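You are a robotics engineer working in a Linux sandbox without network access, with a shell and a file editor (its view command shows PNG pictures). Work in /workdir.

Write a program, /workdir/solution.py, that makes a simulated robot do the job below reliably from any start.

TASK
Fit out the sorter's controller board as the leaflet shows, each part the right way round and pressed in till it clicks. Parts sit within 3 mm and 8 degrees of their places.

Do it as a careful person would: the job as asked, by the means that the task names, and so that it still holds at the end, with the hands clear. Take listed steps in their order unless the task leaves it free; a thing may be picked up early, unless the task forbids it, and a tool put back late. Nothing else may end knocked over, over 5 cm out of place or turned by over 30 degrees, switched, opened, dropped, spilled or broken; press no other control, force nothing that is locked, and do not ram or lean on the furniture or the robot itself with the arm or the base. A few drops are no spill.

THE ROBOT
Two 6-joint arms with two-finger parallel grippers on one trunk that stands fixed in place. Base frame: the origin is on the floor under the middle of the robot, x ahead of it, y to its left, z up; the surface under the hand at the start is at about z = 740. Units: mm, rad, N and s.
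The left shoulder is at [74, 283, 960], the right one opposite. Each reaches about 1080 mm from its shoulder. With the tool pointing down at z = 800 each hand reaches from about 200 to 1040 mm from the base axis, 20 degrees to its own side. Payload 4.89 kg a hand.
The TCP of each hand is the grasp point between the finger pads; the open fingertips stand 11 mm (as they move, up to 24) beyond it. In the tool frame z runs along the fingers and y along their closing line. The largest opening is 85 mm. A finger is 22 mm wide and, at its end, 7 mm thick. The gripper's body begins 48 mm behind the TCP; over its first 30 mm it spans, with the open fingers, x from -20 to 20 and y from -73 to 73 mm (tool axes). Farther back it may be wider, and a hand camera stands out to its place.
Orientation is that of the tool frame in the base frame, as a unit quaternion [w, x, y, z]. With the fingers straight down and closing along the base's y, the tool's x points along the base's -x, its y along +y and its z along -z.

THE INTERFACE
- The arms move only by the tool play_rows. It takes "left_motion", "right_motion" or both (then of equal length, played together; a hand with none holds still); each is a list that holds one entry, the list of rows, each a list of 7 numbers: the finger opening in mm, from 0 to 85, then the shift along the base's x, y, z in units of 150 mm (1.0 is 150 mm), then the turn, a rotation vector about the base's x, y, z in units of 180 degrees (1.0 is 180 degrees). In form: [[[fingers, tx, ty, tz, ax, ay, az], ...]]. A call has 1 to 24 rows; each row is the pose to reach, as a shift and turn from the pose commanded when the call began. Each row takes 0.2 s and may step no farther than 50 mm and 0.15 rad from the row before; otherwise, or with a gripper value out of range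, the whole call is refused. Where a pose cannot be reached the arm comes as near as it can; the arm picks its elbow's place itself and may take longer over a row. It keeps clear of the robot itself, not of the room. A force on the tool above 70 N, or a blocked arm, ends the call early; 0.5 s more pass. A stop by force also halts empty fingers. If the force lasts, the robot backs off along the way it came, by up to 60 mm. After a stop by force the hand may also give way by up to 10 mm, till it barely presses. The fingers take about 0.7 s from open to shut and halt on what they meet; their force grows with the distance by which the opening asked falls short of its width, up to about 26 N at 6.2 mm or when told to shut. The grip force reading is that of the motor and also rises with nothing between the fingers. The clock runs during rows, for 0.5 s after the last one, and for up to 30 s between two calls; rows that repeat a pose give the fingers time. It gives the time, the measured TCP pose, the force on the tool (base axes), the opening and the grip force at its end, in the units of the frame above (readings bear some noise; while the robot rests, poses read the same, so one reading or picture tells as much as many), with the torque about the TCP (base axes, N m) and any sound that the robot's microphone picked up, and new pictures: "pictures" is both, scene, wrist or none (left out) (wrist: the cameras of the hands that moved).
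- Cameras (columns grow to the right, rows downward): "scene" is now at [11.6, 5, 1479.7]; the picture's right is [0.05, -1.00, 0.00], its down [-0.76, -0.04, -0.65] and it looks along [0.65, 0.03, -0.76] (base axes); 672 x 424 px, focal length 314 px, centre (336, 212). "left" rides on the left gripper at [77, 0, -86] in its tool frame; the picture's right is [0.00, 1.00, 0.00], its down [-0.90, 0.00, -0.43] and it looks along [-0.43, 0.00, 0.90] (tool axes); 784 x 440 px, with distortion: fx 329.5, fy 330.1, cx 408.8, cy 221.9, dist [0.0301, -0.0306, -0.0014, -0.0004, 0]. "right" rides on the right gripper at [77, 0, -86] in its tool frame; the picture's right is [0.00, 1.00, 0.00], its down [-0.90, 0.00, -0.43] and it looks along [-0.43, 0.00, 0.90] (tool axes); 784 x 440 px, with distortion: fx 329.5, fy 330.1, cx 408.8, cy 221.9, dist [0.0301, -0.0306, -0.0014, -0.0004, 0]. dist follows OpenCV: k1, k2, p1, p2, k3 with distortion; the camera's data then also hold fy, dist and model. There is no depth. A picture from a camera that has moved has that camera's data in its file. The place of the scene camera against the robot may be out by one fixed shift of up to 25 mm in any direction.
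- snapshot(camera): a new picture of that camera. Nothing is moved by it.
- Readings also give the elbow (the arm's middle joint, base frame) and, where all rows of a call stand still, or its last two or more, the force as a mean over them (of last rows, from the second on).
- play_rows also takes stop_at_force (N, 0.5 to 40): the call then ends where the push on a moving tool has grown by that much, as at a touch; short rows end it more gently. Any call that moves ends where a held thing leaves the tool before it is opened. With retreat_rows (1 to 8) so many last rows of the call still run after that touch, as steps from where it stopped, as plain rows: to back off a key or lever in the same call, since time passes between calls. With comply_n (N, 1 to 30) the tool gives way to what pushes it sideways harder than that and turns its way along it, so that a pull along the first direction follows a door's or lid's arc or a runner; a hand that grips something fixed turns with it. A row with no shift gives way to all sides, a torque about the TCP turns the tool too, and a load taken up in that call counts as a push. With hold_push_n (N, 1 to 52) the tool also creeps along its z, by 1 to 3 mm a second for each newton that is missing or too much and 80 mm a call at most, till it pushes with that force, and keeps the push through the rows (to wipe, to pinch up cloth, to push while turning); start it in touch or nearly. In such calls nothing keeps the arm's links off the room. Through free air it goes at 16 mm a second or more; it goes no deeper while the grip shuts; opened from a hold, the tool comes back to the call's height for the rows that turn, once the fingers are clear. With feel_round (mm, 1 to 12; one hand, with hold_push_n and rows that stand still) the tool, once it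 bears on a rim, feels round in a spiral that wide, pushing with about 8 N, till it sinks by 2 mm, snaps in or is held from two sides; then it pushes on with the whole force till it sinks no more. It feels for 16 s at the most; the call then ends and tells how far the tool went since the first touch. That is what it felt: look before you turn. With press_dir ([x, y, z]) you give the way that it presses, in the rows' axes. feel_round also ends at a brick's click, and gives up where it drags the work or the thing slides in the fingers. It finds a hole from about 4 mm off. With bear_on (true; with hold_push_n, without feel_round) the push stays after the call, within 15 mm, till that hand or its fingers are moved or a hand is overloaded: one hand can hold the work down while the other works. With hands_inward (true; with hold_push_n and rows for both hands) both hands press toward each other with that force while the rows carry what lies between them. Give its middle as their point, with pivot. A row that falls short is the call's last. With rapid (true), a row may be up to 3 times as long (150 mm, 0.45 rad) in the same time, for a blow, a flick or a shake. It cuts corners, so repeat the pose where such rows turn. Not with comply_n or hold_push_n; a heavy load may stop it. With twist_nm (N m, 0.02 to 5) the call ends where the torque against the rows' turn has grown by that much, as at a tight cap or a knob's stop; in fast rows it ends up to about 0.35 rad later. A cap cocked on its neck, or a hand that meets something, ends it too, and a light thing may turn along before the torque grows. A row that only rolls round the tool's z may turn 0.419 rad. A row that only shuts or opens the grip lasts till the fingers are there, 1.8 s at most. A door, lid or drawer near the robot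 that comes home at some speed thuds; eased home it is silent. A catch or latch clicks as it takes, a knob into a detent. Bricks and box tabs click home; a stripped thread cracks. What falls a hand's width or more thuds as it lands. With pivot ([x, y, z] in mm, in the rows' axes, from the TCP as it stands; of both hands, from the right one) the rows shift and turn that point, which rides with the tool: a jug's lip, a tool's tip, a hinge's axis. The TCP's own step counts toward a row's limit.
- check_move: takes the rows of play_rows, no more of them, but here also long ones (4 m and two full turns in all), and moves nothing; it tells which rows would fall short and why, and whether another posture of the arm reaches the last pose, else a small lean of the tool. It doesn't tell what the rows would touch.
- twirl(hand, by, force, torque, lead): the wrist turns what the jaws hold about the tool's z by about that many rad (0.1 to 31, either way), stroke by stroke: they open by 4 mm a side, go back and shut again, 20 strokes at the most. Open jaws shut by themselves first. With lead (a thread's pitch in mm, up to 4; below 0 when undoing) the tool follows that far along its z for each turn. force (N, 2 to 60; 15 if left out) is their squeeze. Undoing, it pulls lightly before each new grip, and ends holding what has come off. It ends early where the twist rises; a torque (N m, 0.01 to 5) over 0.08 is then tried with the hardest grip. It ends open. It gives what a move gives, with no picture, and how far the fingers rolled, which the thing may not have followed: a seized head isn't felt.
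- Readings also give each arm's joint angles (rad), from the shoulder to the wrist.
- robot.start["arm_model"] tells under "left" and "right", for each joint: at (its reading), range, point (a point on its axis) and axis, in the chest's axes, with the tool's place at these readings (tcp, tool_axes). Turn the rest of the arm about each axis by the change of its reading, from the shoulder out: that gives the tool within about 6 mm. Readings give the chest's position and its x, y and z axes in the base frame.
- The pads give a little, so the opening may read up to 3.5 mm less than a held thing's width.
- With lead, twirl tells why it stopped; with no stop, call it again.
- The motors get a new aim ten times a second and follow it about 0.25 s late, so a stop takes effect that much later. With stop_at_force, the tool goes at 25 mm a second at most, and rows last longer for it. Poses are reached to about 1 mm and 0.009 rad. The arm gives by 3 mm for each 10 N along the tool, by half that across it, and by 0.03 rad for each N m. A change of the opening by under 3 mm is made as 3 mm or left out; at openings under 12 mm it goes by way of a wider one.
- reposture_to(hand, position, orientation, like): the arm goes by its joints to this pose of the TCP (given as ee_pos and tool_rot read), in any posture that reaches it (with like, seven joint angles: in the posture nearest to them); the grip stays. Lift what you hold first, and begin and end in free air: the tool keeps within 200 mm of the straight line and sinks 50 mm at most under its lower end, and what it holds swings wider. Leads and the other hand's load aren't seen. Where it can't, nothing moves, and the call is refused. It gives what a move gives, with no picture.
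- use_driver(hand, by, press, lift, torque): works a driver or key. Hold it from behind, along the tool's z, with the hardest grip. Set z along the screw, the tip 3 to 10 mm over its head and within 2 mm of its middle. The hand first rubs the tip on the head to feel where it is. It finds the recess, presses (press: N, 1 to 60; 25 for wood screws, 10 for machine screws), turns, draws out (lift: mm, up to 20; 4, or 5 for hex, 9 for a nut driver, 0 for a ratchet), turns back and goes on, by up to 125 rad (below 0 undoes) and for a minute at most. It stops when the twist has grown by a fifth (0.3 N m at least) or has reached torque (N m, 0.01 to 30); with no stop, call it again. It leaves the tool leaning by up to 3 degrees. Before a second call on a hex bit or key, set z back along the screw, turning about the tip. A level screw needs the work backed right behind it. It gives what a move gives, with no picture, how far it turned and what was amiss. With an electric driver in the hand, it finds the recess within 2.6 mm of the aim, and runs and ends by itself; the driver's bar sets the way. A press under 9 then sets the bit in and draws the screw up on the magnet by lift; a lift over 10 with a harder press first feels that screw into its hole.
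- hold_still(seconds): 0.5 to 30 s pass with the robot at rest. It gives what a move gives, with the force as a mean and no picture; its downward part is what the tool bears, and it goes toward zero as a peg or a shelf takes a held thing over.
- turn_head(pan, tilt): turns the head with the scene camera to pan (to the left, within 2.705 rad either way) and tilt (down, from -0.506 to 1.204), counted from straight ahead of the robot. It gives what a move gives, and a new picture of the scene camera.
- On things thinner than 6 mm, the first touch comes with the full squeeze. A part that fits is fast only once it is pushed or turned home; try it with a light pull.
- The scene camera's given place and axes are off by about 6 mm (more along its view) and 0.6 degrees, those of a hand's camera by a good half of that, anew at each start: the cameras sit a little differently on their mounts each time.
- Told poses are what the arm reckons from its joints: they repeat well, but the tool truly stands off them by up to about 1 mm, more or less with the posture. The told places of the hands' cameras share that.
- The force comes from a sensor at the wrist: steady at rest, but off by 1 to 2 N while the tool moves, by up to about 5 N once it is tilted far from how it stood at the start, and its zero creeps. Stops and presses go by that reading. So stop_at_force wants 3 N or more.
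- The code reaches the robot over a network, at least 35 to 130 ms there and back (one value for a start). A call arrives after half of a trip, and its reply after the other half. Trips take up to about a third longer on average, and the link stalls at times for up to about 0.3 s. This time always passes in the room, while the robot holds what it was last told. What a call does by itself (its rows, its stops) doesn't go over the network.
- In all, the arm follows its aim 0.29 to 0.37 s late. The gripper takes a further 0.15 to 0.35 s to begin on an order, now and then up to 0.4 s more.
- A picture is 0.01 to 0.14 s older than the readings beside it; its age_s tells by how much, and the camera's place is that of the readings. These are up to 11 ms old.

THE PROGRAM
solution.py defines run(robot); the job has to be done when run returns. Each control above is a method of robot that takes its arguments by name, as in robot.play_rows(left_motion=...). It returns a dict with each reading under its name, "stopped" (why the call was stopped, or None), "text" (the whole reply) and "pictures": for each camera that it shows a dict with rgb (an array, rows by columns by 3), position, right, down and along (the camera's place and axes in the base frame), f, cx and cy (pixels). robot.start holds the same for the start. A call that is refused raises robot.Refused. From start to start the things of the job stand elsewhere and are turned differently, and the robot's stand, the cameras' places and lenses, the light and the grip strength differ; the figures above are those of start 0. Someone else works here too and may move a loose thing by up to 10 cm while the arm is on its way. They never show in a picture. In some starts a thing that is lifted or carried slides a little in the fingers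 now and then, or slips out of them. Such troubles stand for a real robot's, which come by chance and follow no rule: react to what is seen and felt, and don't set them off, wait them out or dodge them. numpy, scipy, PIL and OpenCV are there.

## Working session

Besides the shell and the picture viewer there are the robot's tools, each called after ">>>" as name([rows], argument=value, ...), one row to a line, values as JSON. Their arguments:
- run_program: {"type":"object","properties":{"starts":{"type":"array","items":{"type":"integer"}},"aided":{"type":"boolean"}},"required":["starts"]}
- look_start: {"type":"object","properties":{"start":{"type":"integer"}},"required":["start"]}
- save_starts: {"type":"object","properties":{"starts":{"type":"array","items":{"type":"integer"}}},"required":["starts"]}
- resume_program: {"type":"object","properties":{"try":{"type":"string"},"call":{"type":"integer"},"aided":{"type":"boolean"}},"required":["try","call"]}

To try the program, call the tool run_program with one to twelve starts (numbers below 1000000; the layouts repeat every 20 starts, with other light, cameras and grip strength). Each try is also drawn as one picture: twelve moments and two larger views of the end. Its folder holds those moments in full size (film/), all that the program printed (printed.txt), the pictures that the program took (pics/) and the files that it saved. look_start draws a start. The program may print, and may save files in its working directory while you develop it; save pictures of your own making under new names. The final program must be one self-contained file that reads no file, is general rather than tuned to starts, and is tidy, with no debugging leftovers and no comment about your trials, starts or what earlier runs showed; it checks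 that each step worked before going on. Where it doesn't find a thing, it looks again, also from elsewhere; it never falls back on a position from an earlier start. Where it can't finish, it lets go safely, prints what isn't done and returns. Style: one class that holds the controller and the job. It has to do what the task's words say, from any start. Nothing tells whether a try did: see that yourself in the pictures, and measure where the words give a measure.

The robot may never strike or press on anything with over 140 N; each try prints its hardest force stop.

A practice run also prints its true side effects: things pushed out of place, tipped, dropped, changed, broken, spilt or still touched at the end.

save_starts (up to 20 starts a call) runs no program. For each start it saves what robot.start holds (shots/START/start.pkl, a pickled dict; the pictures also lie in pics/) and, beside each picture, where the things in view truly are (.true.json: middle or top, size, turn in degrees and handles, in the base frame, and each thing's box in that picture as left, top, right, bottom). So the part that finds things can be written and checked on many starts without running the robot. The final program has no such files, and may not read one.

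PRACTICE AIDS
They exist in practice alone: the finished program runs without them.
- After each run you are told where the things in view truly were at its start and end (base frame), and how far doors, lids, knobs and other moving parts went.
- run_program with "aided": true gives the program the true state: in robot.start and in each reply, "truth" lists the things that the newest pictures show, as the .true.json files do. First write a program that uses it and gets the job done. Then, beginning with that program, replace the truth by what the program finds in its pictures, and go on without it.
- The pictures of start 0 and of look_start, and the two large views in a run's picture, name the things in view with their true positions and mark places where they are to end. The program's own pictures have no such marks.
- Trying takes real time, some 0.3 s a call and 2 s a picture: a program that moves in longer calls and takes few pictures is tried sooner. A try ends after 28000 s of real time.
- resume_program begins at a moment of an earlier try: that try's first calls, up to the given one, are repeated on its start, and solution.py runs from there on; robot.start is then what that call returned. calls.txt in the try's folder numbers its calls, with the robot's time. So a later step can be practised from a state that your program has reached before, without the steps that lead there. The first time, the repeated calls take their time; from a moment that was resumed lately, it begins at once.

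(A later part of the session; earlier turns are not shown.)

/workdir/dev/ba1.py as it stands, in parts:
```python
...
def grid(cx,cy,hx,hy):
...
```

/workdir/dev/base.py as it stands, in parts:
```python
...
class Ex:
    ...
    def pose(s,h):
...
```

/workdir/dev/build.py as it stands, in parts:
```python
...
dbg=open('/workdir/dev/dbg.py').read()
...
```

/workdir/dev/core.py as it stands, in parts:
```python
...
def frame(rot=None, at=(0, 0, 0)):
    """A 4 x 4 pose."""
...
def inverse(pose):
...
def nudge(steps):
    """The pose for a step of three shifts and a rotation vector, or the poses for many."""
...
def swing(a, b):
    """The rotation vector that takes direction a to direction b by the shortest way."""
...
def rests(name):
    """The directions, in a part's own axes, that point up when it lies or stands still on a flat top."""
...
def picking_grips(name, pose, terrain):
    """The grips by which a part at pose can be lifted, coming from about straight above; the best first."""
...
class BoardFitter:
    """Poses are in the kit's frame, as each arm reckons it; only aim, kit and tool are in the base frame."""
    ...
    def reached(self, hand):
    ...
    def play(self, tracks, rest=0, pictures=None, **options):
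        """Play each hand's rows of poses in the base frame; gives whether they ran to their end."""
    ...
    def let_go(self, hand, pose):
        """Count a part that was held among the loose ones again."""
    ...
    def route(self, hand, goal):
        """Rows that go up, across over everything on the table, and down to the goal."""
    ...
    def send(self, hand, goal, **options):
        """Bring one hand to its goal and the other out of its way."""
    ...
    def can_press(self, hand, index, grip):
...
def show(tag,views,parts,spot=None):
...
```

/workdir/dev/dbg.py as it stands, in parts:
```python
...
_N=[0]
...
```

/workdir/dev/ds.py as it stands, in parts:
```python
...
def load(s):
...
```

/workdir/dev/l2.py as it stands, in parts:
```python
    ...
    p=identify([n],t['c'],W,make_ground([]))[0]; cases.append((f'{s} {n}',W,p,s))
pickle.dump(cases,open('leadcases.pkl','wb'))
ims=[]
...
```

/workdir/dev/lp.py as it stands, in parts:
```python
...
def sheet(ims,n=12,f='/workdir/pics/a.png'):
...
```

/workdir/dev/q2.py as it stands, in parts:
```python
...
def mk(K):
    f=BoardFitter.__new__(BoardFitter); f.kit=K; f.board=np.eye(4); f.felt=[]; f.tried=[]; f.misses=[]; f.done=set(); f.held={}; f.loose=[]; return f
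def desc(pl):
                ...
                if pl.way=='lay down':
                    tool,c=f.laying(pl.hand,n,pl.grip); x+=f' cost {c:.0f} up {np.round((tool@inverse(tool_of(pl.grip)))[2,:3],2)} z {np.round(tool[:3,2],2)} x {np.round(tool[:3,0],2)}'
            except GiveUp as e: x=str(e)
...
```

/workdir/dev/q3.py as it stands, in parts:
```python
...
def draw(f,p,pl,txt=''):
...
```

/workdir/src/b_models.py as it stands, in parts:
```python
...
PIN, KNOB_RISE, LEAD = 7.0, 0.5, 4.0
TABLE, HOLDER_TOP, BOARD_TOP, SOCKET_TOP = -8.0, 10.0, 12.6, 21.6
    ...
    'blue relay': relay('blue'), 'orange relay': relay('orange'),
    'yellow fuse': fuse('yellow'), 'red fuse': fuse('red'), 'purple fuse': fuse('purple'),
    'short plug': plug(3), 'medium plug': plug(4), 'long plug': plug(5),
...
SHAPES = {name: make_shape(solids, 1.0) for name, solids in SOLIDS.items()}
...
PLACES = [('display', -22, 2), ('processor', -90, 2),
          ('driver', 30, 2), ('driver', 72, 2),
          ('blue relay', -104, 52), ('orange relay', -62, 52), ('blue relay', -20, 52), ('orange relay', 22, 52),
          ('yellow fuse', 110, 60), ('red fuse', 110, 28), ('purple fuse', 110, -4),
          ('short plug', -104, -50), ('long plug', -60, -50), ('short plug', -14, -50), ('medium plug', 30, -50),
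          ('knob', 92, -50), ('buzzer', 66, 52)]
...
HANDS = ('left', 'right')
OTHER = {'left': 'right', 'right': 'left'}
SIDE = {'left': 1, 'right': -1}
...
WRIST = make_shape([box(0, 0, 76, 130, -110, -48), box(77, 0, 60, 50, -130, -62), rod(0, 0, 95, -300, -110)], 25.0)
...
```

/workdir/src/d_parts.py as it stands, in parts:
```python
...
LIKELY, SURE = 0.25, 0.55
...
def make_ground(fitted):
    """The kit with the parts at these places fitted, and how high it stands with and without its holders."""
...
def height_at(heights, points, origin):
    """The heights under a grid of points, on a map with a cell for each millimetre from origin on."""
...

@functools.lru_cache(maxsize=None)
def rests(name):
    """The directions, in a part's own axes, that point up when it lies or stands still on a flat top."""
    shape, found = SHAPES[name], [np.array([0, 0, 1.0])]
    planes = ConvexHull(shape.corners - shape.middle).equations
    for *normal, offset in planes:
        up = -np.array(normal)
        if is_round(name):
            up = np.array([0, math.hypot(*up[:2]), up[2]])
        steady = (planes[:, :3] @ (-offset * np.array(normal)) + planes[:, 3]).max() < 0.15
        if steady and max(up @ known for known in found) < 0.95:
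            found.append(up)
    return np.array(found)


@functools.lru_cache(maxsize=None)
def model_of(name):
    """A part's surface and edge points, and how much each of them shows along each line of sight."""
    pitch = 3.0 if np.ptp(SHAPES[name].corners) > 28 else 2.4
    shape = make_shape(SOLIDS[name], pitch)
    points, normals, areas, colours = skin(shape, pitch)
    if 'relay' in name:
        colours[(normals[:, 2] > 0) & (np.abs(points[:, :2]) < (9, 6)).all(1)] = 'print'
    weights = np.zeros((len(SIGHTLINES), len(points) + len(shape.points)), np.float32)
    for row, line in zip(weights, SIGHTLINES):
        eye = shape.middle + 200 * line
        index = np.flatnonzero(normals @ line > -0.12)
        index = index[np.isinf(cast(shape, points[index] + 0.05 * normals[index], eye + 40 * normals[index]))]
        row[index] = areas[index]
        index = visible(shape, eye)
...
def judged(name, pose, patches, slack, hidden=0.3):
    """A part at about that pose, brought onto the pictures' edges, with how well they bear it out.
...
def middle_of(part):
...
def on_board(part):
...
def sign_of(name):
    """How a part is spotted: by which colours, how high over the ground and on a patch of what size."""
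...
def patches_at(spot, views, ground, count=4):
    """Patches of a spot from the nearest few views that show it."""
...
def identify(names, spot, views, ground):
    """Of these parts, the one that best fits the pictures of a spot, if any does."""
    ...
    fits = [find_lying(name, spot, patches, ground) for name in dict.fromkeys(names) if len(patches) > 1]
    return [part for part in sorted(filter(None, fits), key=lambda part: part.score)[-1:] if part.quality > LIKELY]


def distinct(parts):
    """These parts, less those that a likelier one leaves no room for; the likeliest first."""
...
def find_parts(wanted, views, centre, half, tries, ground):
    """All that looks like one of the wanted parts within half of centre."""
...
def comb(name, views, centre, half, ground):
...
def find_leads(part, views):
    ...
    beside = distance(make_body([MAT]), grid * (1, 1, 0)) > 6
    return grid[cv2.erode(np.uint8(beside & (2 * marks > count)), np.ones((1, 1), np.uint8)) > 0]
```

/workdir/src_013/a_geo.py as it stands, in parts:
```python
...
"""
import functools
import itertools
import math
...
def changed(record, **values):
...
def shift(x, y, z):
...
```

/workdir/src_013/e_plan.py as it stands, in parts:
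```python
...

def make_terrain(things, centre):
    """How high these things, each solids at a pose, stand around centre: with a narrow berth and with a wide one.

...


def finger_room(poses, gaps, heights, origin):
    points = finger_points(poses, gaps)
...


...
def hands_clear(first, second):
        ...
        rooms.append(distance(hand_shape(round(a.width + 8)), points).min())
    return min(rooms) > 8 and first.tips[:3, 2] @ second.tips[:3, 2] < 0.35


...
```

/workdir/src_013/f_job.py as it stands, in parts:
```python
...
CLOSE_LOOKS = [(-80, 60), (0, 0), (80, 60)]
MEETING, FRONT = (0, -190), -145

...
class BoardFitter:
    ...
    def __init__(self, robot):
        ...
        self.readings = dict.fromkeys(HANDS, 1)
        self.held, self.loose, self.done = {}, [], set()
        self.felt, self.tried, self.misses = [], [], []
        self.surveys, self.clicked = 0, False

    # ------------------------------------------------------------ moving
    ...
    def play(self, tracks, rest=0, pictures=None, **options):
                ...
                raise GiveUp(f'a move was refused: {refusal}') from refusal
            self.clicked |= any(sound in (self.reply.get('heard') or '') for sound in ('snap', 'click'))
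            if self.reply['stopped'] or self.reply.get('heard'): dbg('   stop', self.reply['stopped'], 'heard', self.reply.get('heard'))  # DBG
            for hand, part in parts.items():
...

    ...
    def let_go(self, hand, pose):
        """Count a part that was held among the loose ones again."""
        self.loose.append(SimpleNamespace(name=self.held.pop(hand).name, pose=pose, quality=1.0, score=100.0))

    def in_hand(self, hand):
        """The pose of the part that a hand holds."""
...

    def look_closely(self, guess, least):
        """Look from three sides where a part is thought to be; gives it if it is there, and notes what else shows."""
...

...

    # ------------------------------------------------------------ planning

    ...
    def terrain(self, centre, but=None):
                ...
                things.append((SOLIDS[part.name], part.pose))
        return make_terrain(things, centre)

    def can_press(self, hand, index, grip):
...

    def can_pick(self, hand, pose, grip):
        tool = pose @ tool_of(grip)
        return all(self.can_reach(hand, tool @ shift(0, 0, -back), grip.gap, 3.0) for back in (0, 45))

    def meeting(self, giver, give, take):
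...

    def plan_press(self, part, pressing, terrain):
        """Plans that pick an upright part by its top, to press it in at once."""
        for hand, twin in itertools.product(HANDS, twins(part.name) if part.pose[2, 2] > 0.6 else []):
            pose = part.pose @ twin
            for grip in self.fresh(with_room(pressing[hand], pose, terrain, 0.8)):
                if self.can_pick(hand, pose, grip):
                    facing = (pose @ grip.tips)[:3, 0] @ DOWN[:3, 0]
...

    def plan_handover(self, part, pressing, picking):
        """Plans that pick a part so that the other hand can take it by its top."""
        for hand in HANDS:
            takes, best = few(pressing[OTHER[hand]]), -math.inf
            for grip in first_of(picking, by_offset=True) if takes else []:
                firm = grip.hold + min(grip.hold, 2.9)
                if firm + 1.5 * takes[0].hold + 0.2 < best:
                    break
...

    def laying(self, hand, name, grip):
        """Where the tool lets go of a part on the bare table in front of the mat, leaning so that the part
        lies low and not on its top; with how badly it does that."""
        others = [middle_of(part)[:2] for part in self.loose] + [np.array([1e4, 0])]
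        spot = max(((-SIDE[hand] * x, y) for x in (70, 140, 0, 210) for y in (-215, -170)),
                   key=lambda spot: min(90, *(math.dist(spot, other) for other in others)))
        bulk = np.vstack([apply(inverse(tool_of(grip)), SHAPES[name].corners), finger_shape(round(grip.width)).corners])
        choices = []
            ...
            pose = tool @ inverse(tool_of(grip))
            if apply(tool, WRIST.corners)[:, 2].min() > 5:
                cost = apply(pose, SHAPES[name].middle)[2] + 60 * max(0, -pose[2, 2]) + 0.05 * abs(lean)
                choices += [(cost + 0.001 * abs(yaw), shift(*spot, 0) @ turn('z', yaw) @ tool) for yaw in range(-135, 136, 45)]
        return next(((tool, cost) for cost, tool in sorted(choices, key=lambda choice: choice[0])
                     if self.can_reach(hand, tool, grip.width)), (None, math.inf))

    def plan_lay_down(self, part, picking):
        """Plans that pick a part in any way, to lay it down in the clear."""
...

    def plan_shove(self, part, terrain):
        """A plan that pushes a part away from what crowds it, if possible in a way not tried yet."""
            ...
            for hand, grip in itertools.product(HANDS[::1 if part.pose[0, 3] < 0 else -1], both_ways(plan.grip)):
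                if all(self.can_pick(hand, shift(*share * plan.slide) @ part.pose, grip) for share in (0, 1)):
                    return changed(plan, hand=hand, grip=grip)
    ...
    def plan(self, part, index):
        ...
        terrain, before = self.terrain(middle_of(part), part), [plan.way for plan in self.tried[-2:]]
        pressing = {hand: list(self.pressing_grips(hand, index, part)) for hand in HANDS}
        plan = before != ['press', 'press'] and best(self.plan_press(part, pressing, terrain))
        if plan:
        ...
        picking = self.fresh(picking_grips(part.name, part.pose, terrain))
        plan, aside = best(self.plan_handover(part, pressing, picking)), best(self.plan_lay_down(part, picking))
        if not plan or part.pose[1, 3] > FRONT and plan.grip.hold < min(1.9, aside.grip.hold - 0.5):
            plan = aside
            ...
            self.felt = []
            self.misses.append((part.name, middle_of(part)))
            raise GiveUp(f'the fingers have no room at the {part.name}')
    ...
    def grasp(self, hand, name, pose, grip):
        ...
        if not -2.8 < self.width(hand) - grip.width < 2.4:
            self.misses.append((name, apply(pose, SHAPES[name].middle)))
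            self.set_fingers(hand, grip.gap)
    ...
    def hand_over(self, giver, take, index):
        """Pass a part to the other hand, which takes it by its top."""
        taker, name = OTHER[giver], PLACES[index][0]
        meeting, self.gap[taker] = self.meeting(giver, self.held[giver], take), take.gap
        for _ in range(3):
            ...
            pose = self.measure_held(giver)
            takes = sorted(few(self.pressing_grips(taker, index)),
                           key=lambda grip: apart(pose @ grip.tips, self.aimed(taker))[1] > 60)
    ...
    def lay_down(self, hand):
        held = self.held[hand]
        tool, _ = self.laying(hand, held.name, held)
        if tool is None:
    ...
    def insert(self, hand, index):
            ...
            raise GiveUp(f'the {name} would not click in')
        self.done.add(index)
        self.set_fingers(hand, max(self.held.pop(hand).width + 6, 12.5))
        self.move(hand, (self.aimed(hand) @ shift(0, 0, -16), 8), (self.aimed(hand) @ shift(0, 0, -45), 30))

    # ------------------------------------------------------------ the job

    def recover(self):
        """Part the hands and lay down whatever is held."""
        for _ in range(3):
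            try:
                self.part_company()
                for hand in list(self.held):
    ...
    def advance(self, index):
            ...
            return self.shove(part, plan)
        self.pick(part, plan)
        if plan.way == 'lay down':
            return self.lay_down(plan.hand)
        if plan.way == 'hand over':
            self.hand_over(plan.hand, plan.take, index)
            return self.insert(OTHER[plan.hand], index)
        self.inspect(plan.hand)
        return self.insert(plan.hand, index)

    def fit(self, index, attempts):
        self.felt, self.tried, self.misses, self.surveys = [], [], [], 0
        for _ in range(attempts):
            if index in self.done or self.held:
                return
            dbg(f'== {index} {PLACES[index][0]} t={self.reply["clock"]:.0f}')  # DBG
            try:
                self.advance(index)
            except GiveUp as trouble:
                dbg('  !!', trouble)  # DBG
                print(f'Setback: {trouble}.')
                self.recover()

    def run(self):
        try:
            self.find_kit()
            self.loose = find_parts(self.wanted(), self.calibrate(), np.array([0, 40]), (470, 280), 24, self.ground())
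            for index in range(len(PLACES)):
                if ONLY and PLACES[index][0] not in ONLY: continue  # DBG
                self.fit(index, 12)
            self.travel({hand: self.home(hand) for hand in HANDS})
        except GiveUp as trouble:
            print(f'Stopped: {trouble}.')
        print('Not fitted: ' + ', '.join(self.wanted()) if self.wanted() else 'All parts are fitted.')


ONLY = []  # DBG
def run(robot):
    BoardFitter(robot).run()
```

View /workdir/pics/a.png

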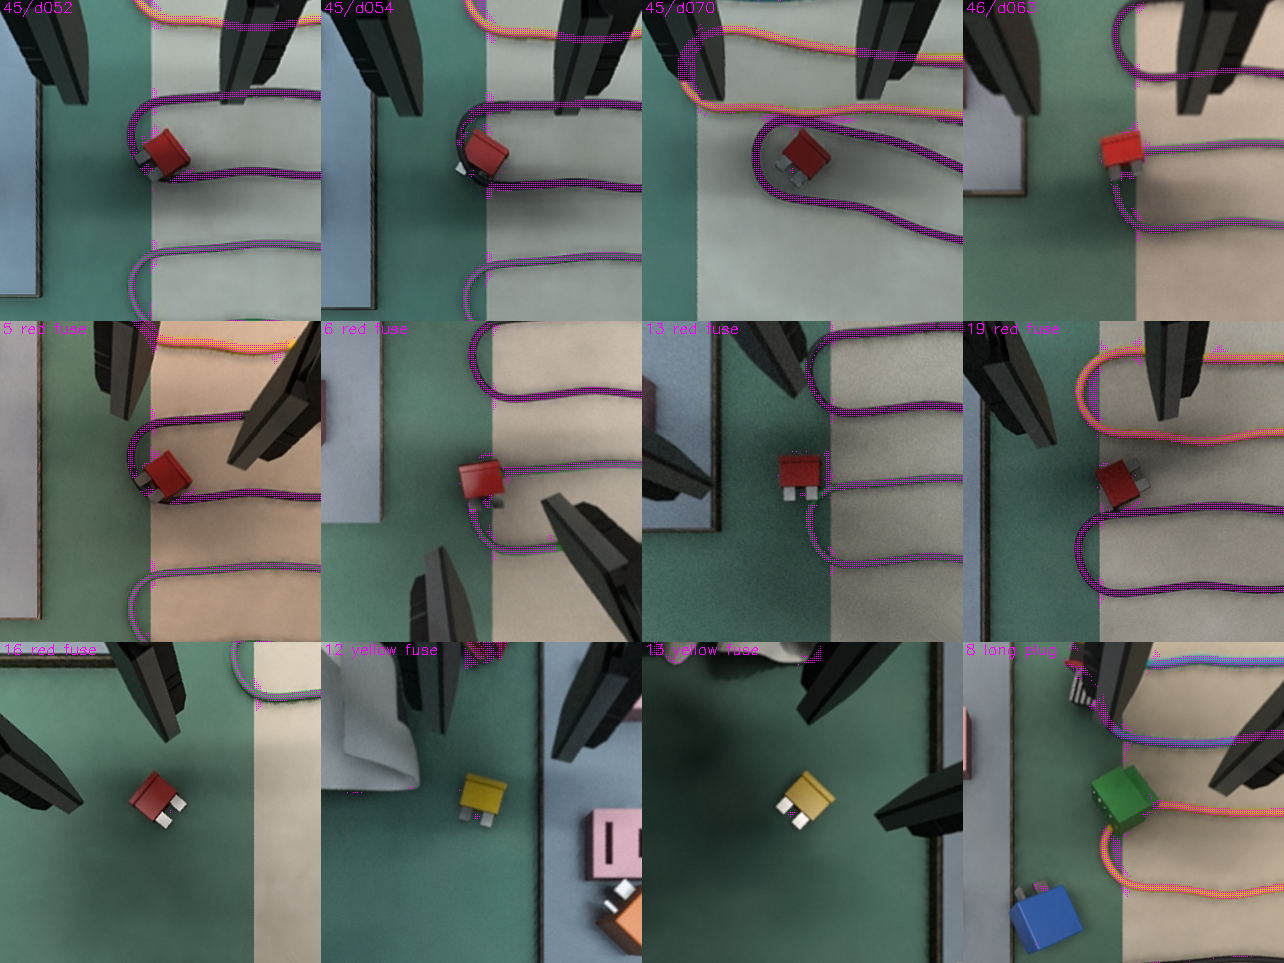

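```bash
cd /workdir && python - <<'E'
def sub(s,a,b,n=1):
    assert s.count(a)>=1,(a,)
    return s.replace(a,b)
p='src/d_parts.py'; s=open(p).read()
s=sub(s,"""    return grid[cv2.erode(np.uint8(beside & (2 * marks > count)), np.ones((1, 1), np.uint8)) > 0]""","""    return grid[cv2.medianBlur(np.uint8(beside & (2 * marks > count)), 3) > 0]""")
s=sub(s,"""sorted(filter(None, fits), key=lambda part: part.score)[-1:]""","""sorted(filter(None, fits), key=lambda part: part.score)[-1:]""")
open(p,'w').write(s)

p='src/e_plan.py'; s=open(p).read()
old=s[s.index("def make_terrain"):s.index("def finger_room")]
new='''def make_terrain(things, centre, leads=()):
    """How high these things, each solids at a pose, stand around centre: with a narrow berth and with a wide one.

    The wide one also allows for what else may lie beside the mat."""
    origin, heights = np.round(centre[:2]) - 130, np.full((261, 261), TABLE, np.float32)
    blocks = [apply(pose, corners_of(solid)) for solids, pose in things for solid in solids]
    for corners in sorted(blocks, key=lambda corners: corners[:, 2].max()):
        hull = cv2.convexHull(np.round((corners[:, :2] - origin) * 16).astype(np.int32))
        cv2.fillConvexPoly(heights, hull, float(corners[:, 2].max()), cv2.LINE_8, 4)
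    narrow = cv2.dilate(heights, np.ones((3, 3), np.uint8))
    for x, y in (np.int32(point[:2] - origin) for point in leads):
        if 0 <= min(x, y) and max(x, y) < len(narrow):
            narrow[y, x] = max(narrow[y, x], TABLE + LEAD)
    clutter = np.float32(TABLE + LEAD * (abs(origin[0] + np.arange(len(narrow))) > 360))
    return SimpleNamespace(origin=origin.astype(np.float32), narrow=narrow,
                           wide=np.maximum(cv2.dilate(narrow, np.ones((5, 5), np.uint8)), clutter))


def wrist_clear(tool, terrain):
    points = apply(tool, [WRIST.points])
    return (points[..., 2] - height_at(terrain.wide, points, terrain.origin)).min() > 4


'''
s=s.replace(old,new)
old=s[s.index("@functools.lru_cache(maxsize=None)\ndef top_grips"):s.index("@functools.lru_cache(maxsize=None)\ndef hand_shape")]
new='''@functools.lru_cache(maxsize=None)
def top_grips(name):
    """The grips from a part's top, by which it can be pressed in; a fuse would turn if held by its narrow ends."""
    grips = []
    for across, degrees in itertools.product((0,) if 'fuse' in name else (0, 90), (0, -15, 15, -28, 28)):
        rot = (turn('z', across) @ TOP @ turn('y', degrees))[:3, :3]
        grips += [changed(grip, hold=grip.hold - 0.025 * abs(degrees) - across / 100)
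                  for grip in grips_along(name, rot[:, 1], rot[:, 2], (0,))]
    return grips


@functools.lru_cache(maxsize=None)
def side_grips(name):
    """The grips from a part's sides, by which it can be taken from a hand that holds it from below."""
    rots = [(turn('z', degrees) @ turn('y', 90))[:3, :3] for degrees in range(0, 360, 90)]
    grips = [changed(way, gap=grip.span + 10) for rot in rots
             for grip in grips_along(name, rot[:, 1], rot[:, 2], np.arange(-16.5, 17, 1.5)) for way in both_ways(grip)]
    return first_of(sorted(grips, key=lambda grip: -grip.hold), by_offset=True)


def from_below(grip):
    return grip.tips[2, 2] > 0.6


def from_above(grip):
    return grip.tips[2, 2] < -0.35


'''
s=s.replace(old,new)
s=sub(s,"return min(rooms) > 8 and first.tips[:3, 2] @ second.tips[:3, 2] < 0.35","return min(rooms) > 8 and -0.7 < first.tips[:3, 2] @ second.tips[:3, 2] < 0.35")
open(p,'w').write(s)

p='src/f_job.py'; s=open(p).read()
s=sub(s,"""        self.felt, self.tried, self.misses = [], [], []
        self.surveys, self.clicked = 0, False
""","""        self.felt, self.leads, self.tried, self.misses = [], [], [], []
        self.surveys, self.clicked, self.in_doubt = 0, False, False
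""")
s=sub(s,"""            self.clicked |= any(sound in (self.reply.get('heard') or '') for sound in ('snap', 'click'))
""","""            heard = self.reply.get('heard') or ''
            self.clicked |= 'snap' in heard or 'click' in heard
            self.in_doubt |= 'pop' in heard
""")
s=sub(s,"""        self.loose.append(SimpleNamespace(name=self.held.pop(hand).name, pose=pose, quality=1.0, score=100.0))
""","""        self.loose.append(SimpleNamespace(name=self.held.pop(hand).name, pose=pose, quality=1.0, score=100.0))
        self.surveys, self.misses = 0, []
""")
old=s[s.index("    def look_closely"):s.index("    # ------------------------------------------------------------ planning")]
new='''    def trust(self, part):
        """How well a part was seen, less something for each time that it was reached for there in vain."""
        return part.quality - 0.1 * sum(math.dist(spot, middle_of(part)) < 10 for spot in self.misses)

    def look_closely(self, guess, least):
        """Look from three sides where a part is thought to be; gives it if it is there, and notes what else shows."""
        name, spot, ground, wanted = guess.name, middle_of(guess), self.ground(), self.wanted()
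        hand = 'left' if spot[0] < 0 else 'right'
        self.loose = [part for part in self.loose if part is not guess]
        self.gap[hand] = 40.0
        views = [self.look_at(hand, spot, 195, aside=aside)
                 for aside in CLOSE_LOOKS[::1 if self.aimed(hand)[0, 3] < spot[0] else -1]]
        near = distinct(find_parts(wanted, views, spot, 60, 2, ground)
                        + identify([kind for kind in wanted if sign_of(kind) == sign_of(name)], spot, views, ground))
        for part in self.loose:
            part.quality *= 0.5 if np.abs(middle_of(part) - spot).max() < 52 else 1
        self.loose = distinct(self.loose + near)
        found = [part for part in near
                 if part.name == name and self.trust(part) > least and math.dist(middle_of(part), spot) < 40]
        dbg('  near', np.round(spot), [(p.name, round(p.quality, 2), np.round(middle_of(p)).tolist()) for p in near]); show('loc', views, found[:1] or near[:1], spot)  # DBG
        if found:
            self.leads = find_leads(found[0], views)
            return found[0]
        self.loose = [part for part in self.loose if part.name != name or math.dist(middle_of(part), spot) > 10]
        if self.trust(guess) > SURE:
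            wider = find_parts([name], views, spot, 140, 6, ground)
            if not any(part.quality > SURE for part in wider):
                wider += comb(name, views, spot, (72, 72), ground)
            dbg('  wider', [(p.name, round(p.quality, 2), np.round(middle_of(p)).tolist()) for p in wider])  # DBG
            self.loose = distinct(self.loose + wider)
        return None

    def locate(self, name):
        """Look closely where such a part was seen last, then around there, then all over the table."""
        while True:
            least = 0.44 if self.surveys < 2 else 0.3
            for _ in range(4):
                known = [part for part in self.loose if part.name == name and self.trust(part) > least - 0.1]
                likeliest = max(known, key=lambda part: self.trust(part) + 0.1 * on_board(part), default=None)
                part = likeliest and self.look_closely(likeliest, least)
                if part:
                    return part
            if self.surveys == 2:
                raise GiveUp(f'no {name} was found')
            self.survey(name)

    def seat_quality(self, index, views, hidden):
        """How well the pictures bear out that a part sits in its socket."""
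        name, seat = PLACES[index][0], self.seat(index)
        others = make_ground([PLACES[i] for i in self.done if i != index])
        patches = patches_at(apply(seat, SHAPES[name].middle), views, others)
        return judged(name, seat, patches, np.repeat([0.4, 0.01], 3), hidden).quality if patches else 0.0

    def review(self):
        """Look the board over, and strike off the parts that don't sit in their sockets."""
        views, self.in_doubt = [], False
        for hand in HANDS:
            self.gap[hand] = 85.0
            views += [self.look_at(hand, (-SIDE[hand] * 65, 10, SOCKET_TOP), 195, aside=aside) for aside in CLOSE_LOOKS]
        dbg('  review', [(i, round(self.seat_quality(i, views, 0.3), 2)) for i in sorted(self.done)]); show('rev', views, [], np.array([0, 0, 20.]))  # DBG
        for index in [index for index in self.done if self.seat_quality(index, views, 0.3) < SEATED]:
            print(f'Setback: the {PLACES[index][0]} does not sit in its socket.')
            self.done.remove(index)
            self.loose.append(SimpleNamespace(name=PLACES[index][0], pose=self.seat(index), quality=1.0, score=100.0))

'''
s=s.replace(old,new)
s=sub(s,"MEETING, FRONT = (0, -190), -145","MEETING, FRONT, SEATED = (0, -190), -145, 0.3")
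s=sub(s,"        return make_terrain(things, centre)\n","        return make_terrain(things, centre, self.leads)\n")
s=sub(s,'''    def can_pick(self, hand, pose, grip):
        tool = pose @ tool_of(grip)
        return all(self.can_reach(hand, tool @ shift(0, 0, -back), grip.gap, 3.0) for back in (0, 45))
''','''    def takes(self, hand, index, give, but=None):
        """The grips by which this hand could take a part that the other one holds like that."""
        return side_grips(PLACES[index][0]) if from_below(give) else few(self.pressing_grips(hand, index, but))

    def can_pick(self, hand, pose, grip, terrain):
        tool = pose @ tool_of(grip)
        return wrist_clear(tool, terrain) and all(self.can_reach(hand, tool @ shift(0, 0, -back), grip.gap, 3.0)
                                                  for back in (0, 45))
''')
s=sub(s,"                if self.can_pick(hand, pose, grip):","                if self.can_pick(hand, pose, grip, terrain):")
old=s[s.index("    def plan_handover"):s.index("    def laying")]
new='''    def plan_handover(self, part, index, picking, terrain):
        """Plans that pick a part so that the other hand can take it: by its top, or else at least from the side."""
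        for hand, below in itertools.product(HANDS, (False, True)):
            grips = [grip for grip in picking if from_below(grip) == below and not from_above(grip)]
            takes, best = grips and self.takes(OTHER[hand], index, grips[0], part), -math.inf
            for grip in first_of(grips, by_offset=True) if takes else []:
                firm = grip.hold + min(grip.hold, 2.9) - 3 * below
                if firm + 1.5 * takes[0].hold + 0.2 < best:
                    break
                gives = [give for give in both_ways(grip) if self.can_pick(hand, part.pose, give, terrain)]
                clear = list(itertools.compress(takes, fingers_clear(grip, takes, 2.5))) if gives else []
                for give in gives if clear else []:
                    worth = firm + 0.3 * (give.tips[2, 0] < 0)
                    take = worth + 1.5 * clear[0].hold > best and self.best_take(hand, give, clear, 2.5)[0]
                    if take:
                        best = max(best, worth + 1.5 * take.hold)
                        yield SimpleNamespace(way='hand over', hand=hand, pose=part.pose, grip=give, take=take,
                                              worth=worth + 1.5 * take.hold)

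'''
s=s.replace(old,new)
s=sub(s,"""        return next(((tool, cost) for cost, tool in sorted(choices, key=lambda choice: choice[0])
                     if self.can_reach(hand, tool, grip.width)), (None, math.inf))""","""        return next(((tool, cost) for cost, tool in sorted(choices, key=lambda choice: choice[0])
                     if wrist_clear(tool, terrain) and self.can_reach(hand, tool, grip.width)), (None, math.inf))""")
s=sub(s,"""    def laying(self, hand, name, grip):
        \"\"\"Where the tool lets go of a part on the bare table in front of the mat, leaning so that the part
        lies low and not on its top; with how badly it does that.\"\"\"
        others = [middle_of(part)[:2] for part in self.loose] + [np.array([1e4, 0])]
        spot = max(((-SIDE[hand] * x, y) for x in (70, 140, 0, 210) for y in (-215, -170)),
                   key=lambda spot: min(90, *(math.dist(spot, other) for other in others)))
""","""    def clearing(self, hand, but=None):
        \"\"\"A bare spot on the table in front of the mat, and the terrain around it.\"\"\"
        others = [middle_of(part)[:2] for part in self.loose if part is not but] + [np.array([1e4, 0])]
        spot = max(((-SIDE[hand] * x, y) for x in (70, 140, 0, 210) for y in (-215, -170)),
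                   key=lambda spot: min(90, *(math.dist(spot, other) for other in others)))
        return spot, self.terrain(spot, but)

    def laying(self, hand, name, grip, spot, terrain):
        \"\"\"Where the tool lets go of a part at a spot, leaning so that the part lies low and not on its top;
        with how badly it does that.\"\"\"
""")
s=sub(s,"""            if apply(tool, WRIST.corners)[:, 2].min() > 5:
                cost = apply(pose, SHAPES[name].middle)[2] + 60 * max(0, -pose[2, 2]) + 0.05 * abs(lean)
                choices += [(cost + 0.001 * abs(yaw), shift(*spot, 0) @ turn('z', yaw) @ tool) for yaw in range(-135, 136, 45)]
""","""            cost = apply(pose, SHAPES[name].middle)[2] + 60 * max(0, -pose[2, 2]) + 0.05 * abs(lean)
            if apply(tool, WRIST.corners)[:, 2].min() > 5:
                choices += [(cost + 0.001 * abs(yaw), shift(*spot, 0) @ turn('z', yaw) @ tool)
                            for yaw in range(-135, 136, 45)]
""")
old=s[s.index("    def plan_lay_down"):s.index("    def plan_shove")]
new='''    def plan_lay_down(self, part, picking, terrain):
        """Plans that pick a part in any way, to lay it down in the clear."""
        for hand in HANDS:
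            clearing = self.clearing(hand, part)
            for way in itertools.chain(*map(both_ways, first_of(picking, by_offset=False))):
                if self.can_pick(hand, part.pose, way, terrain):
                    worth = way.hold - 0.1 * self.laying(hand, part.name, way, *clearing)[1]
                    yield SimpleNamespace(way='lay down', hand=hand, pose=part.pose, grip=way, worth=worth)

'''
s=s.replace(old,new)
s=sub(s,"self.can_pick(hand, shift(*share * plan.slide) @ part.pose, grip) for","self.can_pick(hand, shift(*share * plan.slide) @ part.pose, grip, terrain) for")
s=sub(s,"""        pressing = {hand: list(self.pressing_grips(hand, index, part)) for hand in HANDS}
        plan = before != ['press', 'press'] and best(self.plan_press(part, pressing, terrain))""","""        plan = before != ['press', 'press'] and best(self.plan_press(part, index, terrain))""")
s=sub(s,"""    def plan_press(self, part, pressing, terrain):
        \"\"\"Plans that pick an upright part by its top, to press it in at once.\"\"\"
""","""    def plan_press(self, part, index, terrain):
        \"\"\"Plans that pick an upright part by its top, to press it in at once.\"\"\"
        pressing = {hand: list(self.pressing_grips(hand, index, part)) for hand in HANDS}
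""")
s=sub(s,"""        plan, aside = best(self.plan_handover(part, pressing, picking)), best(self.plan_lay_down(part, picking))
""","""        plan, aside = best(self.plan_handover(part, index, picking, terrain)), best(self.plan_lay_down(part, picking, terrain))
""")
s=sub(s,"self.misses.append((part.name, middle_of(part)))","self.misses.append(middle_of(part))")
s=sub(s,"self.misses.append((name, apply(pose, SHAPES[name].middle)))","self.misses.append(apply(pose, SHAPES[name].middle))")
s=sub(s,'''        """Pass a part to the other hand, which takes it by its top."""
        taker, name = OTHER[giver], PLACES[index][0]
''','''        """Pass a part to the other hand."""
        taker, name = OTHER[giver], PLACES[index][0]
        self.part_company()
''')
s=sub(s,"takes = sorted(few(self.pressing_grips(taker, index)),","takes = sorted(self.takes(taker, index, self.held[giver]),")
s=sub(s,"tool, _ = self.laying(hand, held.name, held)","tool, _ = self.laying(hand, held.name, held, *self.clearing(hand))")
old=s[s.index("        self.done.add(index)\n"):s.index("    # ------------------------------------------------------------ the job")]
new='''        self.done.add(index)
        gap, pull = max(self.held.pop(hand).width + 6, 12.5), 4 - self.reply[hand + '_ft_force'][2]
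        if pull > 0:
            self.move(hand, (shift(0, 0, -0.3 * pull) @ self.aimed(hand), 2), rest=1)
        self.set_fingers(hand, gap)
        self.move(hand, (self.aimed(hand) @ shift(0, 0, -16), 8), (self.aimed(hand) @ shift(0, 0, -45), 30),
                  rest=1, pictures='wrist')
        dbg(f'  seated {self.seat_quality(index, [changed(self.view(hand), shaded=True)], 0.8):.2f}'); show('sat', [self.view(hand)], [SimpleNamespace(name=name, pose=self.seat(index))])  # DBG
        self.in_doubt |= self.seat_quality(index, [changed(self.view(hand), shaded=True)], 0.8) < SEATED

'''
s=s.replace(old,new)
old=s[s.index("        self.pick(part, plan)\n"):s.index("ONLY = []")]
new='''        self.pick(part, plan)
        if plan.way == 'lay down':
            return self.lay_down(plan.hand)
        if plan.way == 'press':
            self.inspect(plan.hand)
            return self.insert(plan.hand, index)
        giver, taker = plan.hand, OTHER[plan.hand]
        self.hand_over(giver, plan.take, index)
        if from_above(self.held[taker]):
            return self.insert(taker, index)
        take, _ = self.best_take(taker, self.held[taker], self.takes(giver, index, self.held[taker]), 2.5)
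        if not take or take.hold < 3:
            self.part_company()
            return self.lay_down(taker)
        self.hand_over(taker, take, index)
        return self.insert(giver, index)

    def next_step(self, most):
        """The first of the leaflet's steps that is still to do and has had fewer attempts than that."""
        steps = [index for index in range(len(PLACES)) if index not in self.done and self.attempts[index] < most]
        steps = [i for i in steps if not ONLY or PLACES[i][0] in ONLY]  # DBG
        return steps[0] if steps else None

    def work(self, most):
        """Go through the steps in their order, and look the board over when in doubt and at the end."""
        last = None
        while not self.held and (index := self.next_step(most)) is not None:
            if index != last:
                self.felt, self.tried, self.misses, self.surveys, last = [], [], [], 0, index
            self.attempts[index] += 1
            dbg(f'== {index} {PLACES[index][0]} t={self.reply["clock"]:.0f}')  # DBG
            try:
                self.advance(index)
            except GiveUp as trouble:
                dbg('  !!', trouble)  # DBG
                print(f'Setback: {trouble}.')
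                self.recover()
            if not self.held and (self.in_doubt or self.next_step(most) is None):
                self.review()

    def run(self):
        try:
            self.find_kit()
            self.loose = find_parts(self.wanted(), self.calibrate(), np.array([0, 40]), (470, 280), 24, self.ground())
            for most in ATTEMPTS:
                self.work(most)
        except GiveUp as trouble:
            print(f'Stopped: {trouble}.')
        self.recover()
        with contextlib.suppress(GiveUp):
            self.travel({hand: self.home(hand) for hand in HANDS})
        print('Not fitted: ' + ', '.join(self.wanted()) if self.wanted() else 'All parts are fitted.')


'''
s=s.replace(old,new)
s=sub(s,"self.held, self.loose, self.done = {}, [], set()","self.held, self.loose, self.done, self.attempts = {}, [], set(), [0] * len(PLACES)")
s=sub(s,"MEETING, FRONT, SEATED = (0, -190), -145, 0.3","MEETING, FRONT, SEATED = (0, -190), -145, 0.3\nATTEMPTS = (20, 28)")
open(p,'w').write(s)
p='src/a_geo.py'; s=open(p).read()
s=sub(s,"import functools\n","import contextlib\nimport functools\n")
open(p,'w').write(s)
p='src/d_parts.py'; s=open(p).read()
open(p,'w').write(s)
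E
python dev/build.py; cd dev; sed -i 's/f.felt=\[\];/f.felt=[]; f.leads=[];/; s/f.laying(pl.hand,n,pl.grip)/f.laying(pl.hand,n,pl.grip,*f.clearing(pl.hand))/' q2.py; cat q3.py | head -30;  OMP_NUM_THREADS=1 python q2.py "[(645,10)]"
```

```text
from q2 import *
def draw(f,p,pl,txt=''):
    c=middle_of(p); T=f.terrain(c,p); k=2
    im=cv2.resize(cv2.cvtColor(np.clip((T.narrow+8)*4+60,0,255).astype(np.uint8),cv2.COLOR_GRAY2RGB),None,fx=k,fy=k,interpolation=cv2.INTER_NEAREST)
    def poly(sol,P,col):
        for s in sol: cv2.polylines(im,[cv2.convexHull(np.round((apply(P,corners_of(s))[:,:2]-T.origin+.5)*k).astype(np.int32))],True,col)
    poly(SOLIDS[p.name],p.pose,(255,0,255))
    if pl:
        g=pl.grip; fs=finger_solids(g.gap); P=pl.pose@g.tips@shift(0,0,-tip_depth(g.gap)); poly(fs[::4],P,(255,255,0))
        if pl.way=='shove': poly(fs[::4],shift(*pl.slide)@P,(255,0,0))
    im=im[::-1][40:-42,40:-42].copy(); cv2.putText(im,txt+' '+(pl.way if pl else 'NONE'),(2,12),0,.45,(0,255,0)); return im
if __name__=='__main__':
  from lp import sheet
  ims=[]
  for s in map(int,sys.argv[1:]):
    A,_,P,K=pickle.load(open(f'oldA/A{s}.pkl','rb')); f=mk(K); f.loose=distinct(P); G=make_ground([])
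    for p in f.loose:
        k=-headroom(SHAPES[p.name],p.pose[None],G)[0]; p.sunk=k; p.pose=shift(0,0,k*(0<k<2.5))@p.pose
    for i,(n,_,_) in enumerate(PLACES):
        c=[p for p in f.loose if p.name==n]
        if c:
            p=c[0]; t0=time.time()
            if 'fuse' in n:
                try: pl=f.plan(p,i)
                except GiveUp as e: pl=None
                if pl and pl.way=='shove': print([(round(g.hold,1),np.round(g.tips[:3,1]).tolist(),round(g.room,1),round(g.gap)) for g in picking_grips(n,p.pose,f.terrain(middle_of(p),p))[:2]])
                if pl and pl.way=='hand over' and s<4: print(s,n,desc(pl))
                if not pl or pl.way in('shove','lay down'): print(s,n,'%.1f'%p.sunk,pl and desc(pl),'%.1fs'%(time.time()-t0)); ims.append(draw(f,p,pl,str(s)))
            f.loose=[q for q in f.loose if q is not p]
        f.done.add(i)
yellow fuse [-0. -0. -1.] shove [-6. -6.  0.] w3.8 [  90.  -195.4   -6.8] 7.0s
knob [ 0.    0.8  -0.61] hand over right h3.1 lean30 gap30 room4.1 [  0.  -12.7  -3.4] c[1. 0. 0.] take 3.7 [-0.   0.  10.3] c[0. 1. 0.] lean0 z150 0.7s
knob [ 0.  0. -1.] lay down right h4.0 lean30 gap30 room0.4 [-6.8  0.  11.4] c[0. 1. 0.] cost 21 up [ 0.98 -0.   -0.17] z [-0.   -0.77 -0.64] x [-0.   -0.64  0.77] 17.2s
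buzzer [ 0.  0. -1.] lay down right h3.5 lean30 gap27 room2.1 [ 0.  -6.6  5.4] c[-1.  0.  0.] cost 20 up [ 0.    0.98 -0.17] z [-0.   -0.77 -0.64] x [-0.   -0.64  0.77] 9.0s
```

```bash
cd /workdir/dev; cat > q4.py <<'E'
from q2 import *
rng=np.random.default_rng(1)
K={h:shift(645,10,748)@turn('z',-90) for h in HANDS}; f=mk(K)
for i,(n,_,_) in enumerate(PLACES):
    for up in rests(n) if i in(0,1,2,4,8,11,12,15,16) else []:
        if up[2]>-.5: continue
        T=turn('z',rng.uniform(0,360))@nudge([0,0,0,*(swing(up,(0,0,1)) if up[2]>-.99 else (math.pi,0,0))])@shift(*-SHAPES[n].middle)
        P=shift(70,-215,TABLE-apply(T,SHAPES[n].corners)[:,2].min())@T; p=SimpleNamespace(name=n,pose=P,quality=1,score=1); t=time.time()
        pl=f.plan(p,i); x=desc(pl)
        if pl.way=='hand over' and not from_above(pl.take):
            tk,_=f.best_take(OTHER[pl.hand],pl.take,f.takes(pl.hand,i,pl.take),2.5); x+=' then '+str(tk and (round(tk.hold,1),np.round(tk.tips[:3,3],1)))
        ter=f.terrain(middle_of(p),p); pk=picking_grips(n,P,ter)
        print(n,np.round(up,2),x.replace('np.float64',''),'%.1fs'%(time.time()-t),len(pk),round(pk[0].hold,1),len(side_grips(n)),flush=True)
    f.done.add(i)
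E
OMP_NUM_THREADS=1 python q4.py
```

```text
display [-0. -0. -1.] hand over right h2.9 lean30 gap35 room9.2 [-8.7  0.  -4.2] c[-0. -1. -0.] take 4.1 [21.   0.  15.3] c[0. 1. 0.] lean90 then None 3.9s 1109 4.1 221
processor [ 0.  0. -1.] hand over right h3.6 lean30 gap33 room6.9 [ 8.6  0.  -0.6] c[-0. -1. -0.] take 3.4 [ 0.  14.  17.4] c[ 1. -0.  0.] lean90 then None 8.8s 2028 5.2 160
driver [-0. -0. -1.] hand over right h5.1 lean0 gap30 room14.0 [0. 0. 7.] c[0. 1. 0.] take 4.7 [ 0.  7. 22.] c[-1.  0.  0.] lean90 then None 4.2s 3750 5.1 164
blue relay [-0. -0. -1.] hand over right h5.3 lean0 gap30 room1.9 [-6.  0. 21.] c[0. 1. 0.] take 3.9 [7.9 0.  4.9] c[0. 1. 0.] lean90 then ((4.2), array([-0. ,  0. , 18.9])) 9.8s 4270 5.4 200
yellow fuse [-0. -0. -1.] shove [-3.  8.  0.] w3.8 [  80.6 -240.9   -6.8] 4.9s 2220 5.2 168
short plug [ 0.03  0.04 -1.  ] hand over right h2.1 lean30 gap25 room9.0 [  0.  -15.7   1.8] c[1. 0. 0.] take 4.3 [ 9.4 -0.  21.2] c[0. 1. 0.] lean90 then None 9.9s 2826 5.2 224
long plug [-0.    0.05 -1.  ] hand over right h5.2 lean0 gap23 room2.3 [-6. -0. 14.] c[0. 1. 0.] take 4.2 [ 7.7 -0.   7.6] c[0. 1. 0.] lean90 then None 9.6s 3133 5.3 249
knob [ 0.    0.8  -0.61] hand over right h3.1 lean30 gap30 room4.1 [  0.  -12.7  -3.4] c[1. 0. 0.] take 3.7 [-0.   0.  10.3] c[0. 1. 0.] lean0 1.3s 641 4.9 184
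knob [ 0.  0. -1.] lay down right h4.0 lean30 gap30 room0.4 [-6.8  0.  11.4] c[0. 1. 0.] 17.3s 6024 4.7 184
buzzer [ 0.  0. -1.] lay down right h3.5 lean30 gap27 room2.1 [ 0.  -6.6  5.4] c[-1.  0.  0.] 14.4s 3344 4.3 152
```

```bash
cd /workdir && python - <<'E'
def sub(s,a,b,n=1):
    assert s.count(a)>=1,(a,)
    return s.replace(a,b)
p='src/e_plan.py'; s=open(p).read()
s=sub(s,"""    grips = [changed(way, gap=grip.span + 10) for rot in rots
             for grip in grips_along(name, rot[:, 1], rot[:, 2], np.arange(-16.5, 17, 1.5)) for way in both_ways(grip)]
""","""    grips = [changed(way, gap=grip.span + 10)
             for rot in rots for grip in grips_along(name, rot[:, 1], rot[:, 2], np.arange(-16.5, 17, 1.5))
             for way in both_ways(grip) if grip.tips[:3, 3] @ rot[:, 2] < 5]
""")
open(p,'w').write(s)
p='src/f_job.py'; s=open(p).read()
s=sub(s,'''        """Plans that pick a part so that the other hand can take it: by its top, or else at least from the side."""
        for hand, below in itertools.product(HANDS, (False, True)):
''','''        """Plans that pick a part so that the other hand can take it by its top.

        One that lies on its top, and that laying down does not tip over, is first taken from the side."""
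        stays = part.name in ('display', 'processor') or any(plan.way == 'lay down' for plan in self.tried[-1:])
        for hand, below in itertools.product(HANDS, {False, stays}):
''')
open(p,'w').write(s)
E
python dev/build.py; cd dev;  OMP_NUM_THREADS=1 python q4.py; cat > q5.py <<'E'
from q3 import *
from lp import sheet
ims=[]
for tag,vs,p,s in pickle.load(open('leadcases.pkl','rb')):
    if p.name!='red fuse': continue
    K=pickle.load(open(f'A{s}.pkl','rb'))[3]; f=mk(K); f.leads=find_leads(p,vs); f.done=set(range(9)); t=time.time()
    try: pl=f.plan(p,9)
    except GiveUp as e: pl=None
    print(tag,pl and desc(pl),'%.1f'%(time.time()-t)); ims.append(draw(f,p,pl,tag)[80:-80,80:-80].repeat(1,0))
sheet(ims,5)
E
OMP_NUM_THREADS=1 python q5.py
```

```text
display [-0. -0. -1.] hand over right h3.3 lean15 gap35 room7.1 [1.9 0.2 0.5] c[-0. -1. -0.] take 3.6 [ 4.   0.  15.2] c[0. 1. 0.] lean90 then ((2.7), array([0. , 0. , 1.5])) 4.0s 1109 4.1 194
processor [ 0.  0. -1.] hand over right h4.8 lean15 gap33 room7.0 [-4.8  0.   2. ] c[0. 1. 0.] take 3.9 [-4.   0.  15.9] c[-0. -1.  0.] lean90 then None 7.2s 2028 5.2 160
driver [-0. -0. -1.] lay down right h4.2 lean30 gap30 room13.6 [-4.   0.   1.9] c[0. 1. 0.] 3.4s 3750 5.1 162
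blue relay [-0. -0. -1.] lay down right h4.9 lean30 gap30 room1.6 [ 4.5  0.  15.8] c[-0. -1.  0.] 3.2s 4270 5.4 192
yellow fuse [-0. -0. -1.] lay down right h4.7 lean30 gap16 room2.3 [1.8 0.  7.2] c[-0. -1.  0.] 0.9s 2220 5.2 168
short plug [ 0.03  0.04 -1.  ] lay down right h4.7 lean30 gap23 room2.0 [-4.1 -0.   8.8] c[0. 1. 0.] 1.1s 2826 5.2 184
long plug [-0.    0.05 -1.  ] lay down right h4.8 lean30 gap23 room1.7 [-2.6 -0.   9.1] c[0. 1. 0.] 1.3s 3133 5.3 216
knob [ 0.    0.8  -0.61] hand over right h3.1 lean30 gap30 room4.1 [  0.  -12.7  -3.4] c[1. 0. 0.] take 3.7 [-0.   0.  10.3] c[0. 1. 0.] lean0 0.6s 641 4.9 176
knob [ 0.  0. -1.] lay down right h4.0 lean30 gap30 room0.4 [-6.8  0.  11.4] c[0. 1. 0.] 5.8s 6024 4.7 176
buzzer [ 0.  0. -1.] lay down right h3.5 lean30 gap27 room2.1 [ 0.  -6.6  5.4] c[-1.  0.  0.] 4.1s 3344 4.3 152
45/d052 shove [-32. -23.   0.] w3.1 [418.9 -36.6  -2.8] 1.3
45/d054 shove [-26. -13.   0.] w2.7 [419.7 -32.8  -6.8] 1.3
45/d070 shove [-9.  2.  0.] w0.3 [474.6   4.6  -6.8] 1.2
46/d063 hand over right h2.5 lean0 gap29 room0.9 [ 0.  -2.5 -4.7] c[1. 0. 0.] take 4.4 [-0.  0.  9.] c[0. 1. 0.] lean0 0.5
5 red fuse lay down right h2.0 lean5 gap32 room0.5 [ 0.2 -2.2  4. ] c[0. 0. 1.] 0.4
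6 red fuse hand over right h2.6 lean3 gap29 room1.8 [ 0.  -3.1 -4.5] c[1. 0. 0.] take 4.4 [-0.  0.  9.] c[0. 1. 0.] lean0 0.5
13 red fuse lay down right h1.9 lean15 gap30 room0.5 [0.  0.  8.6] c[1. 0. 0.] 0.4
19 red fuse shove [-34.   1.   0.] w3.0 [437.2  -5.9  -6.5] 1.0
16 red fuse lay down right h3.2 lean1 gap30 room0.6 [ 0.  -2.   5.4] c[1. 0. 0.] 0.5
```

View /workdir/pics/a.png

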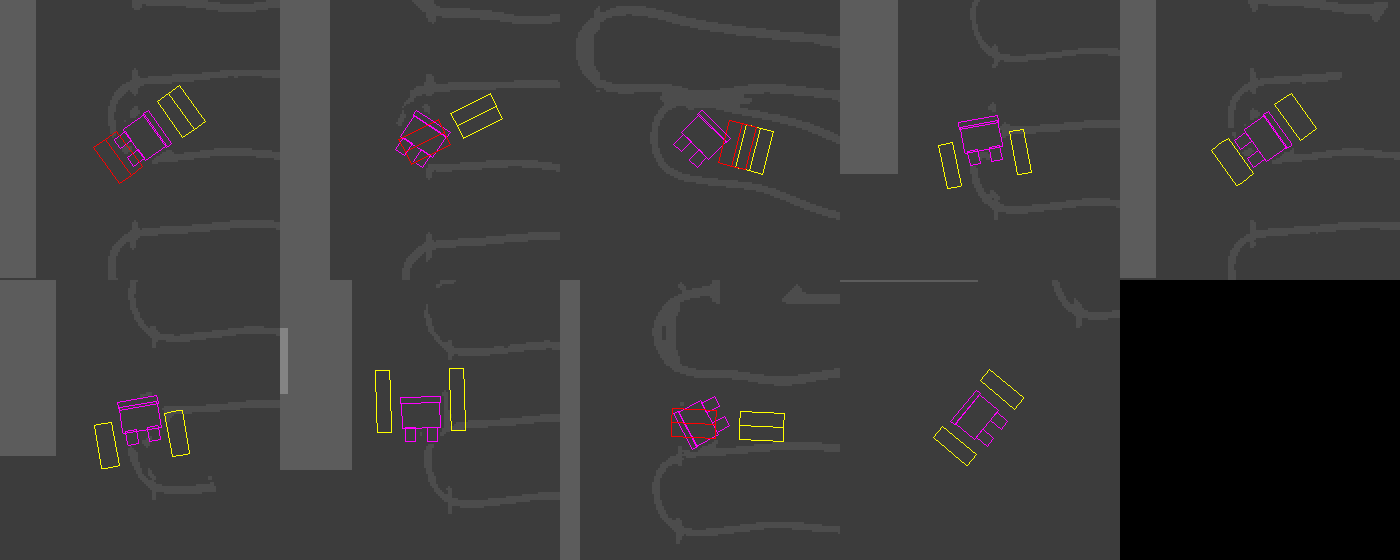

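```bash
cd /workdir && cat dev/build.py; cat > dev/stress.py <<'E'
# practice harness: drops each part once on purpose, logs the truth
DROPS=[1]*17
_rng=[None]
_aim=BoardFitter.take_aim
def _take_aim(self,hand,index):
    if _rng[0] is None: _rng[0]=np.random.default_rng(int(abs(self.kit['left'][:3,3]).sum()*1000))
    r=_rng[0]
    if DROPS[index]>0:
        DROPS[index]-=1; held=self.held[hand]; self.part_company()
        goal=self.seat(index)@shift(0,0,r.uniform(30,60))@tool_of(held)
        if self.can_press(hand,index,held):
            if r.random()<.5:
                self.send(hand,goal); self.set_fingers(hand,min(85,held.width+10))
            else:
                self.travel({OTHER[hand]:self.home(OTHER[hand])})
                rows=self.route(hand,goal); k=int(r.integers(1,max(2,len(rows)-3)))
                self.play({hand:rows[:k]}); self.gap[hand]=min(85,held.width+10); self.play({hand:rows[k:k+4]})
            self.let_go(hand,frame(None,self.reached(hand)[:3,3]*(1,1,0)))
            dbg('  DROP at',np.round(self.reached(hand)[:3,3]))
            raise GiveUp('dropped on purpose')
    return _aim(self,hand,index)
BoardFitter.take_aim=_take_aim
E
cat >> dev/dbg.py <<'E'
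_plan=BoardFitter.plan
def _logged_plan(self,part,index):
    T=[(np.linalg.norm(apply(inverse(self.kit['left']),t['centre'])-middle_of(part)),t) for t in self.reply.get('truth') or [] if 'centre' in t]
    if T:
        d,t=min(T,key=lambda x:x[0]); tilt=math.degrees(math.acos(np.clip(part.pose[2,2],-1,1)))
        if d>4 or abs(tilt-t.get('tilt',0))>12: dbg(f'  TRUTH {t["name"]} d {d:.1f} tilt {t.get("tilt",0)} mine {tilt:.0f}')
    dbg('  up',np.round(part.pose[2,:3],2))
    pickle.dump(({k:v for k,v in vars(self).items() if k not in('robot','reply')},part,index),open(f'p{_N[0]:03d}.pkl','wb'))
    return _plan(self,part,index)
BoardFitter.plan=_logged_plan
E
```

```text
import glob,sys,re
src=''.join(open(f).read() for f in sorted(glob.glob('/workdir/src/?_*.py')))
dbg=open('/workdir/dev/dbg.py').read()
open('/workdir/dev/core.py','w').write(src+'\n\n'+dbg)
if len(sys.argv)>1:
    if sys.argv[1]=='final': out=''.join(l for l in src.splitlines(True) if '# DBG' not in l)
    else: out=src+'\n\n'+dbg+('' if sys.argv[1]=='debug' else '\n\n'+open('/workdir/dev/'+sys.argv[1]).read())
    open('/workdir/solution.py','w').write(out)
```

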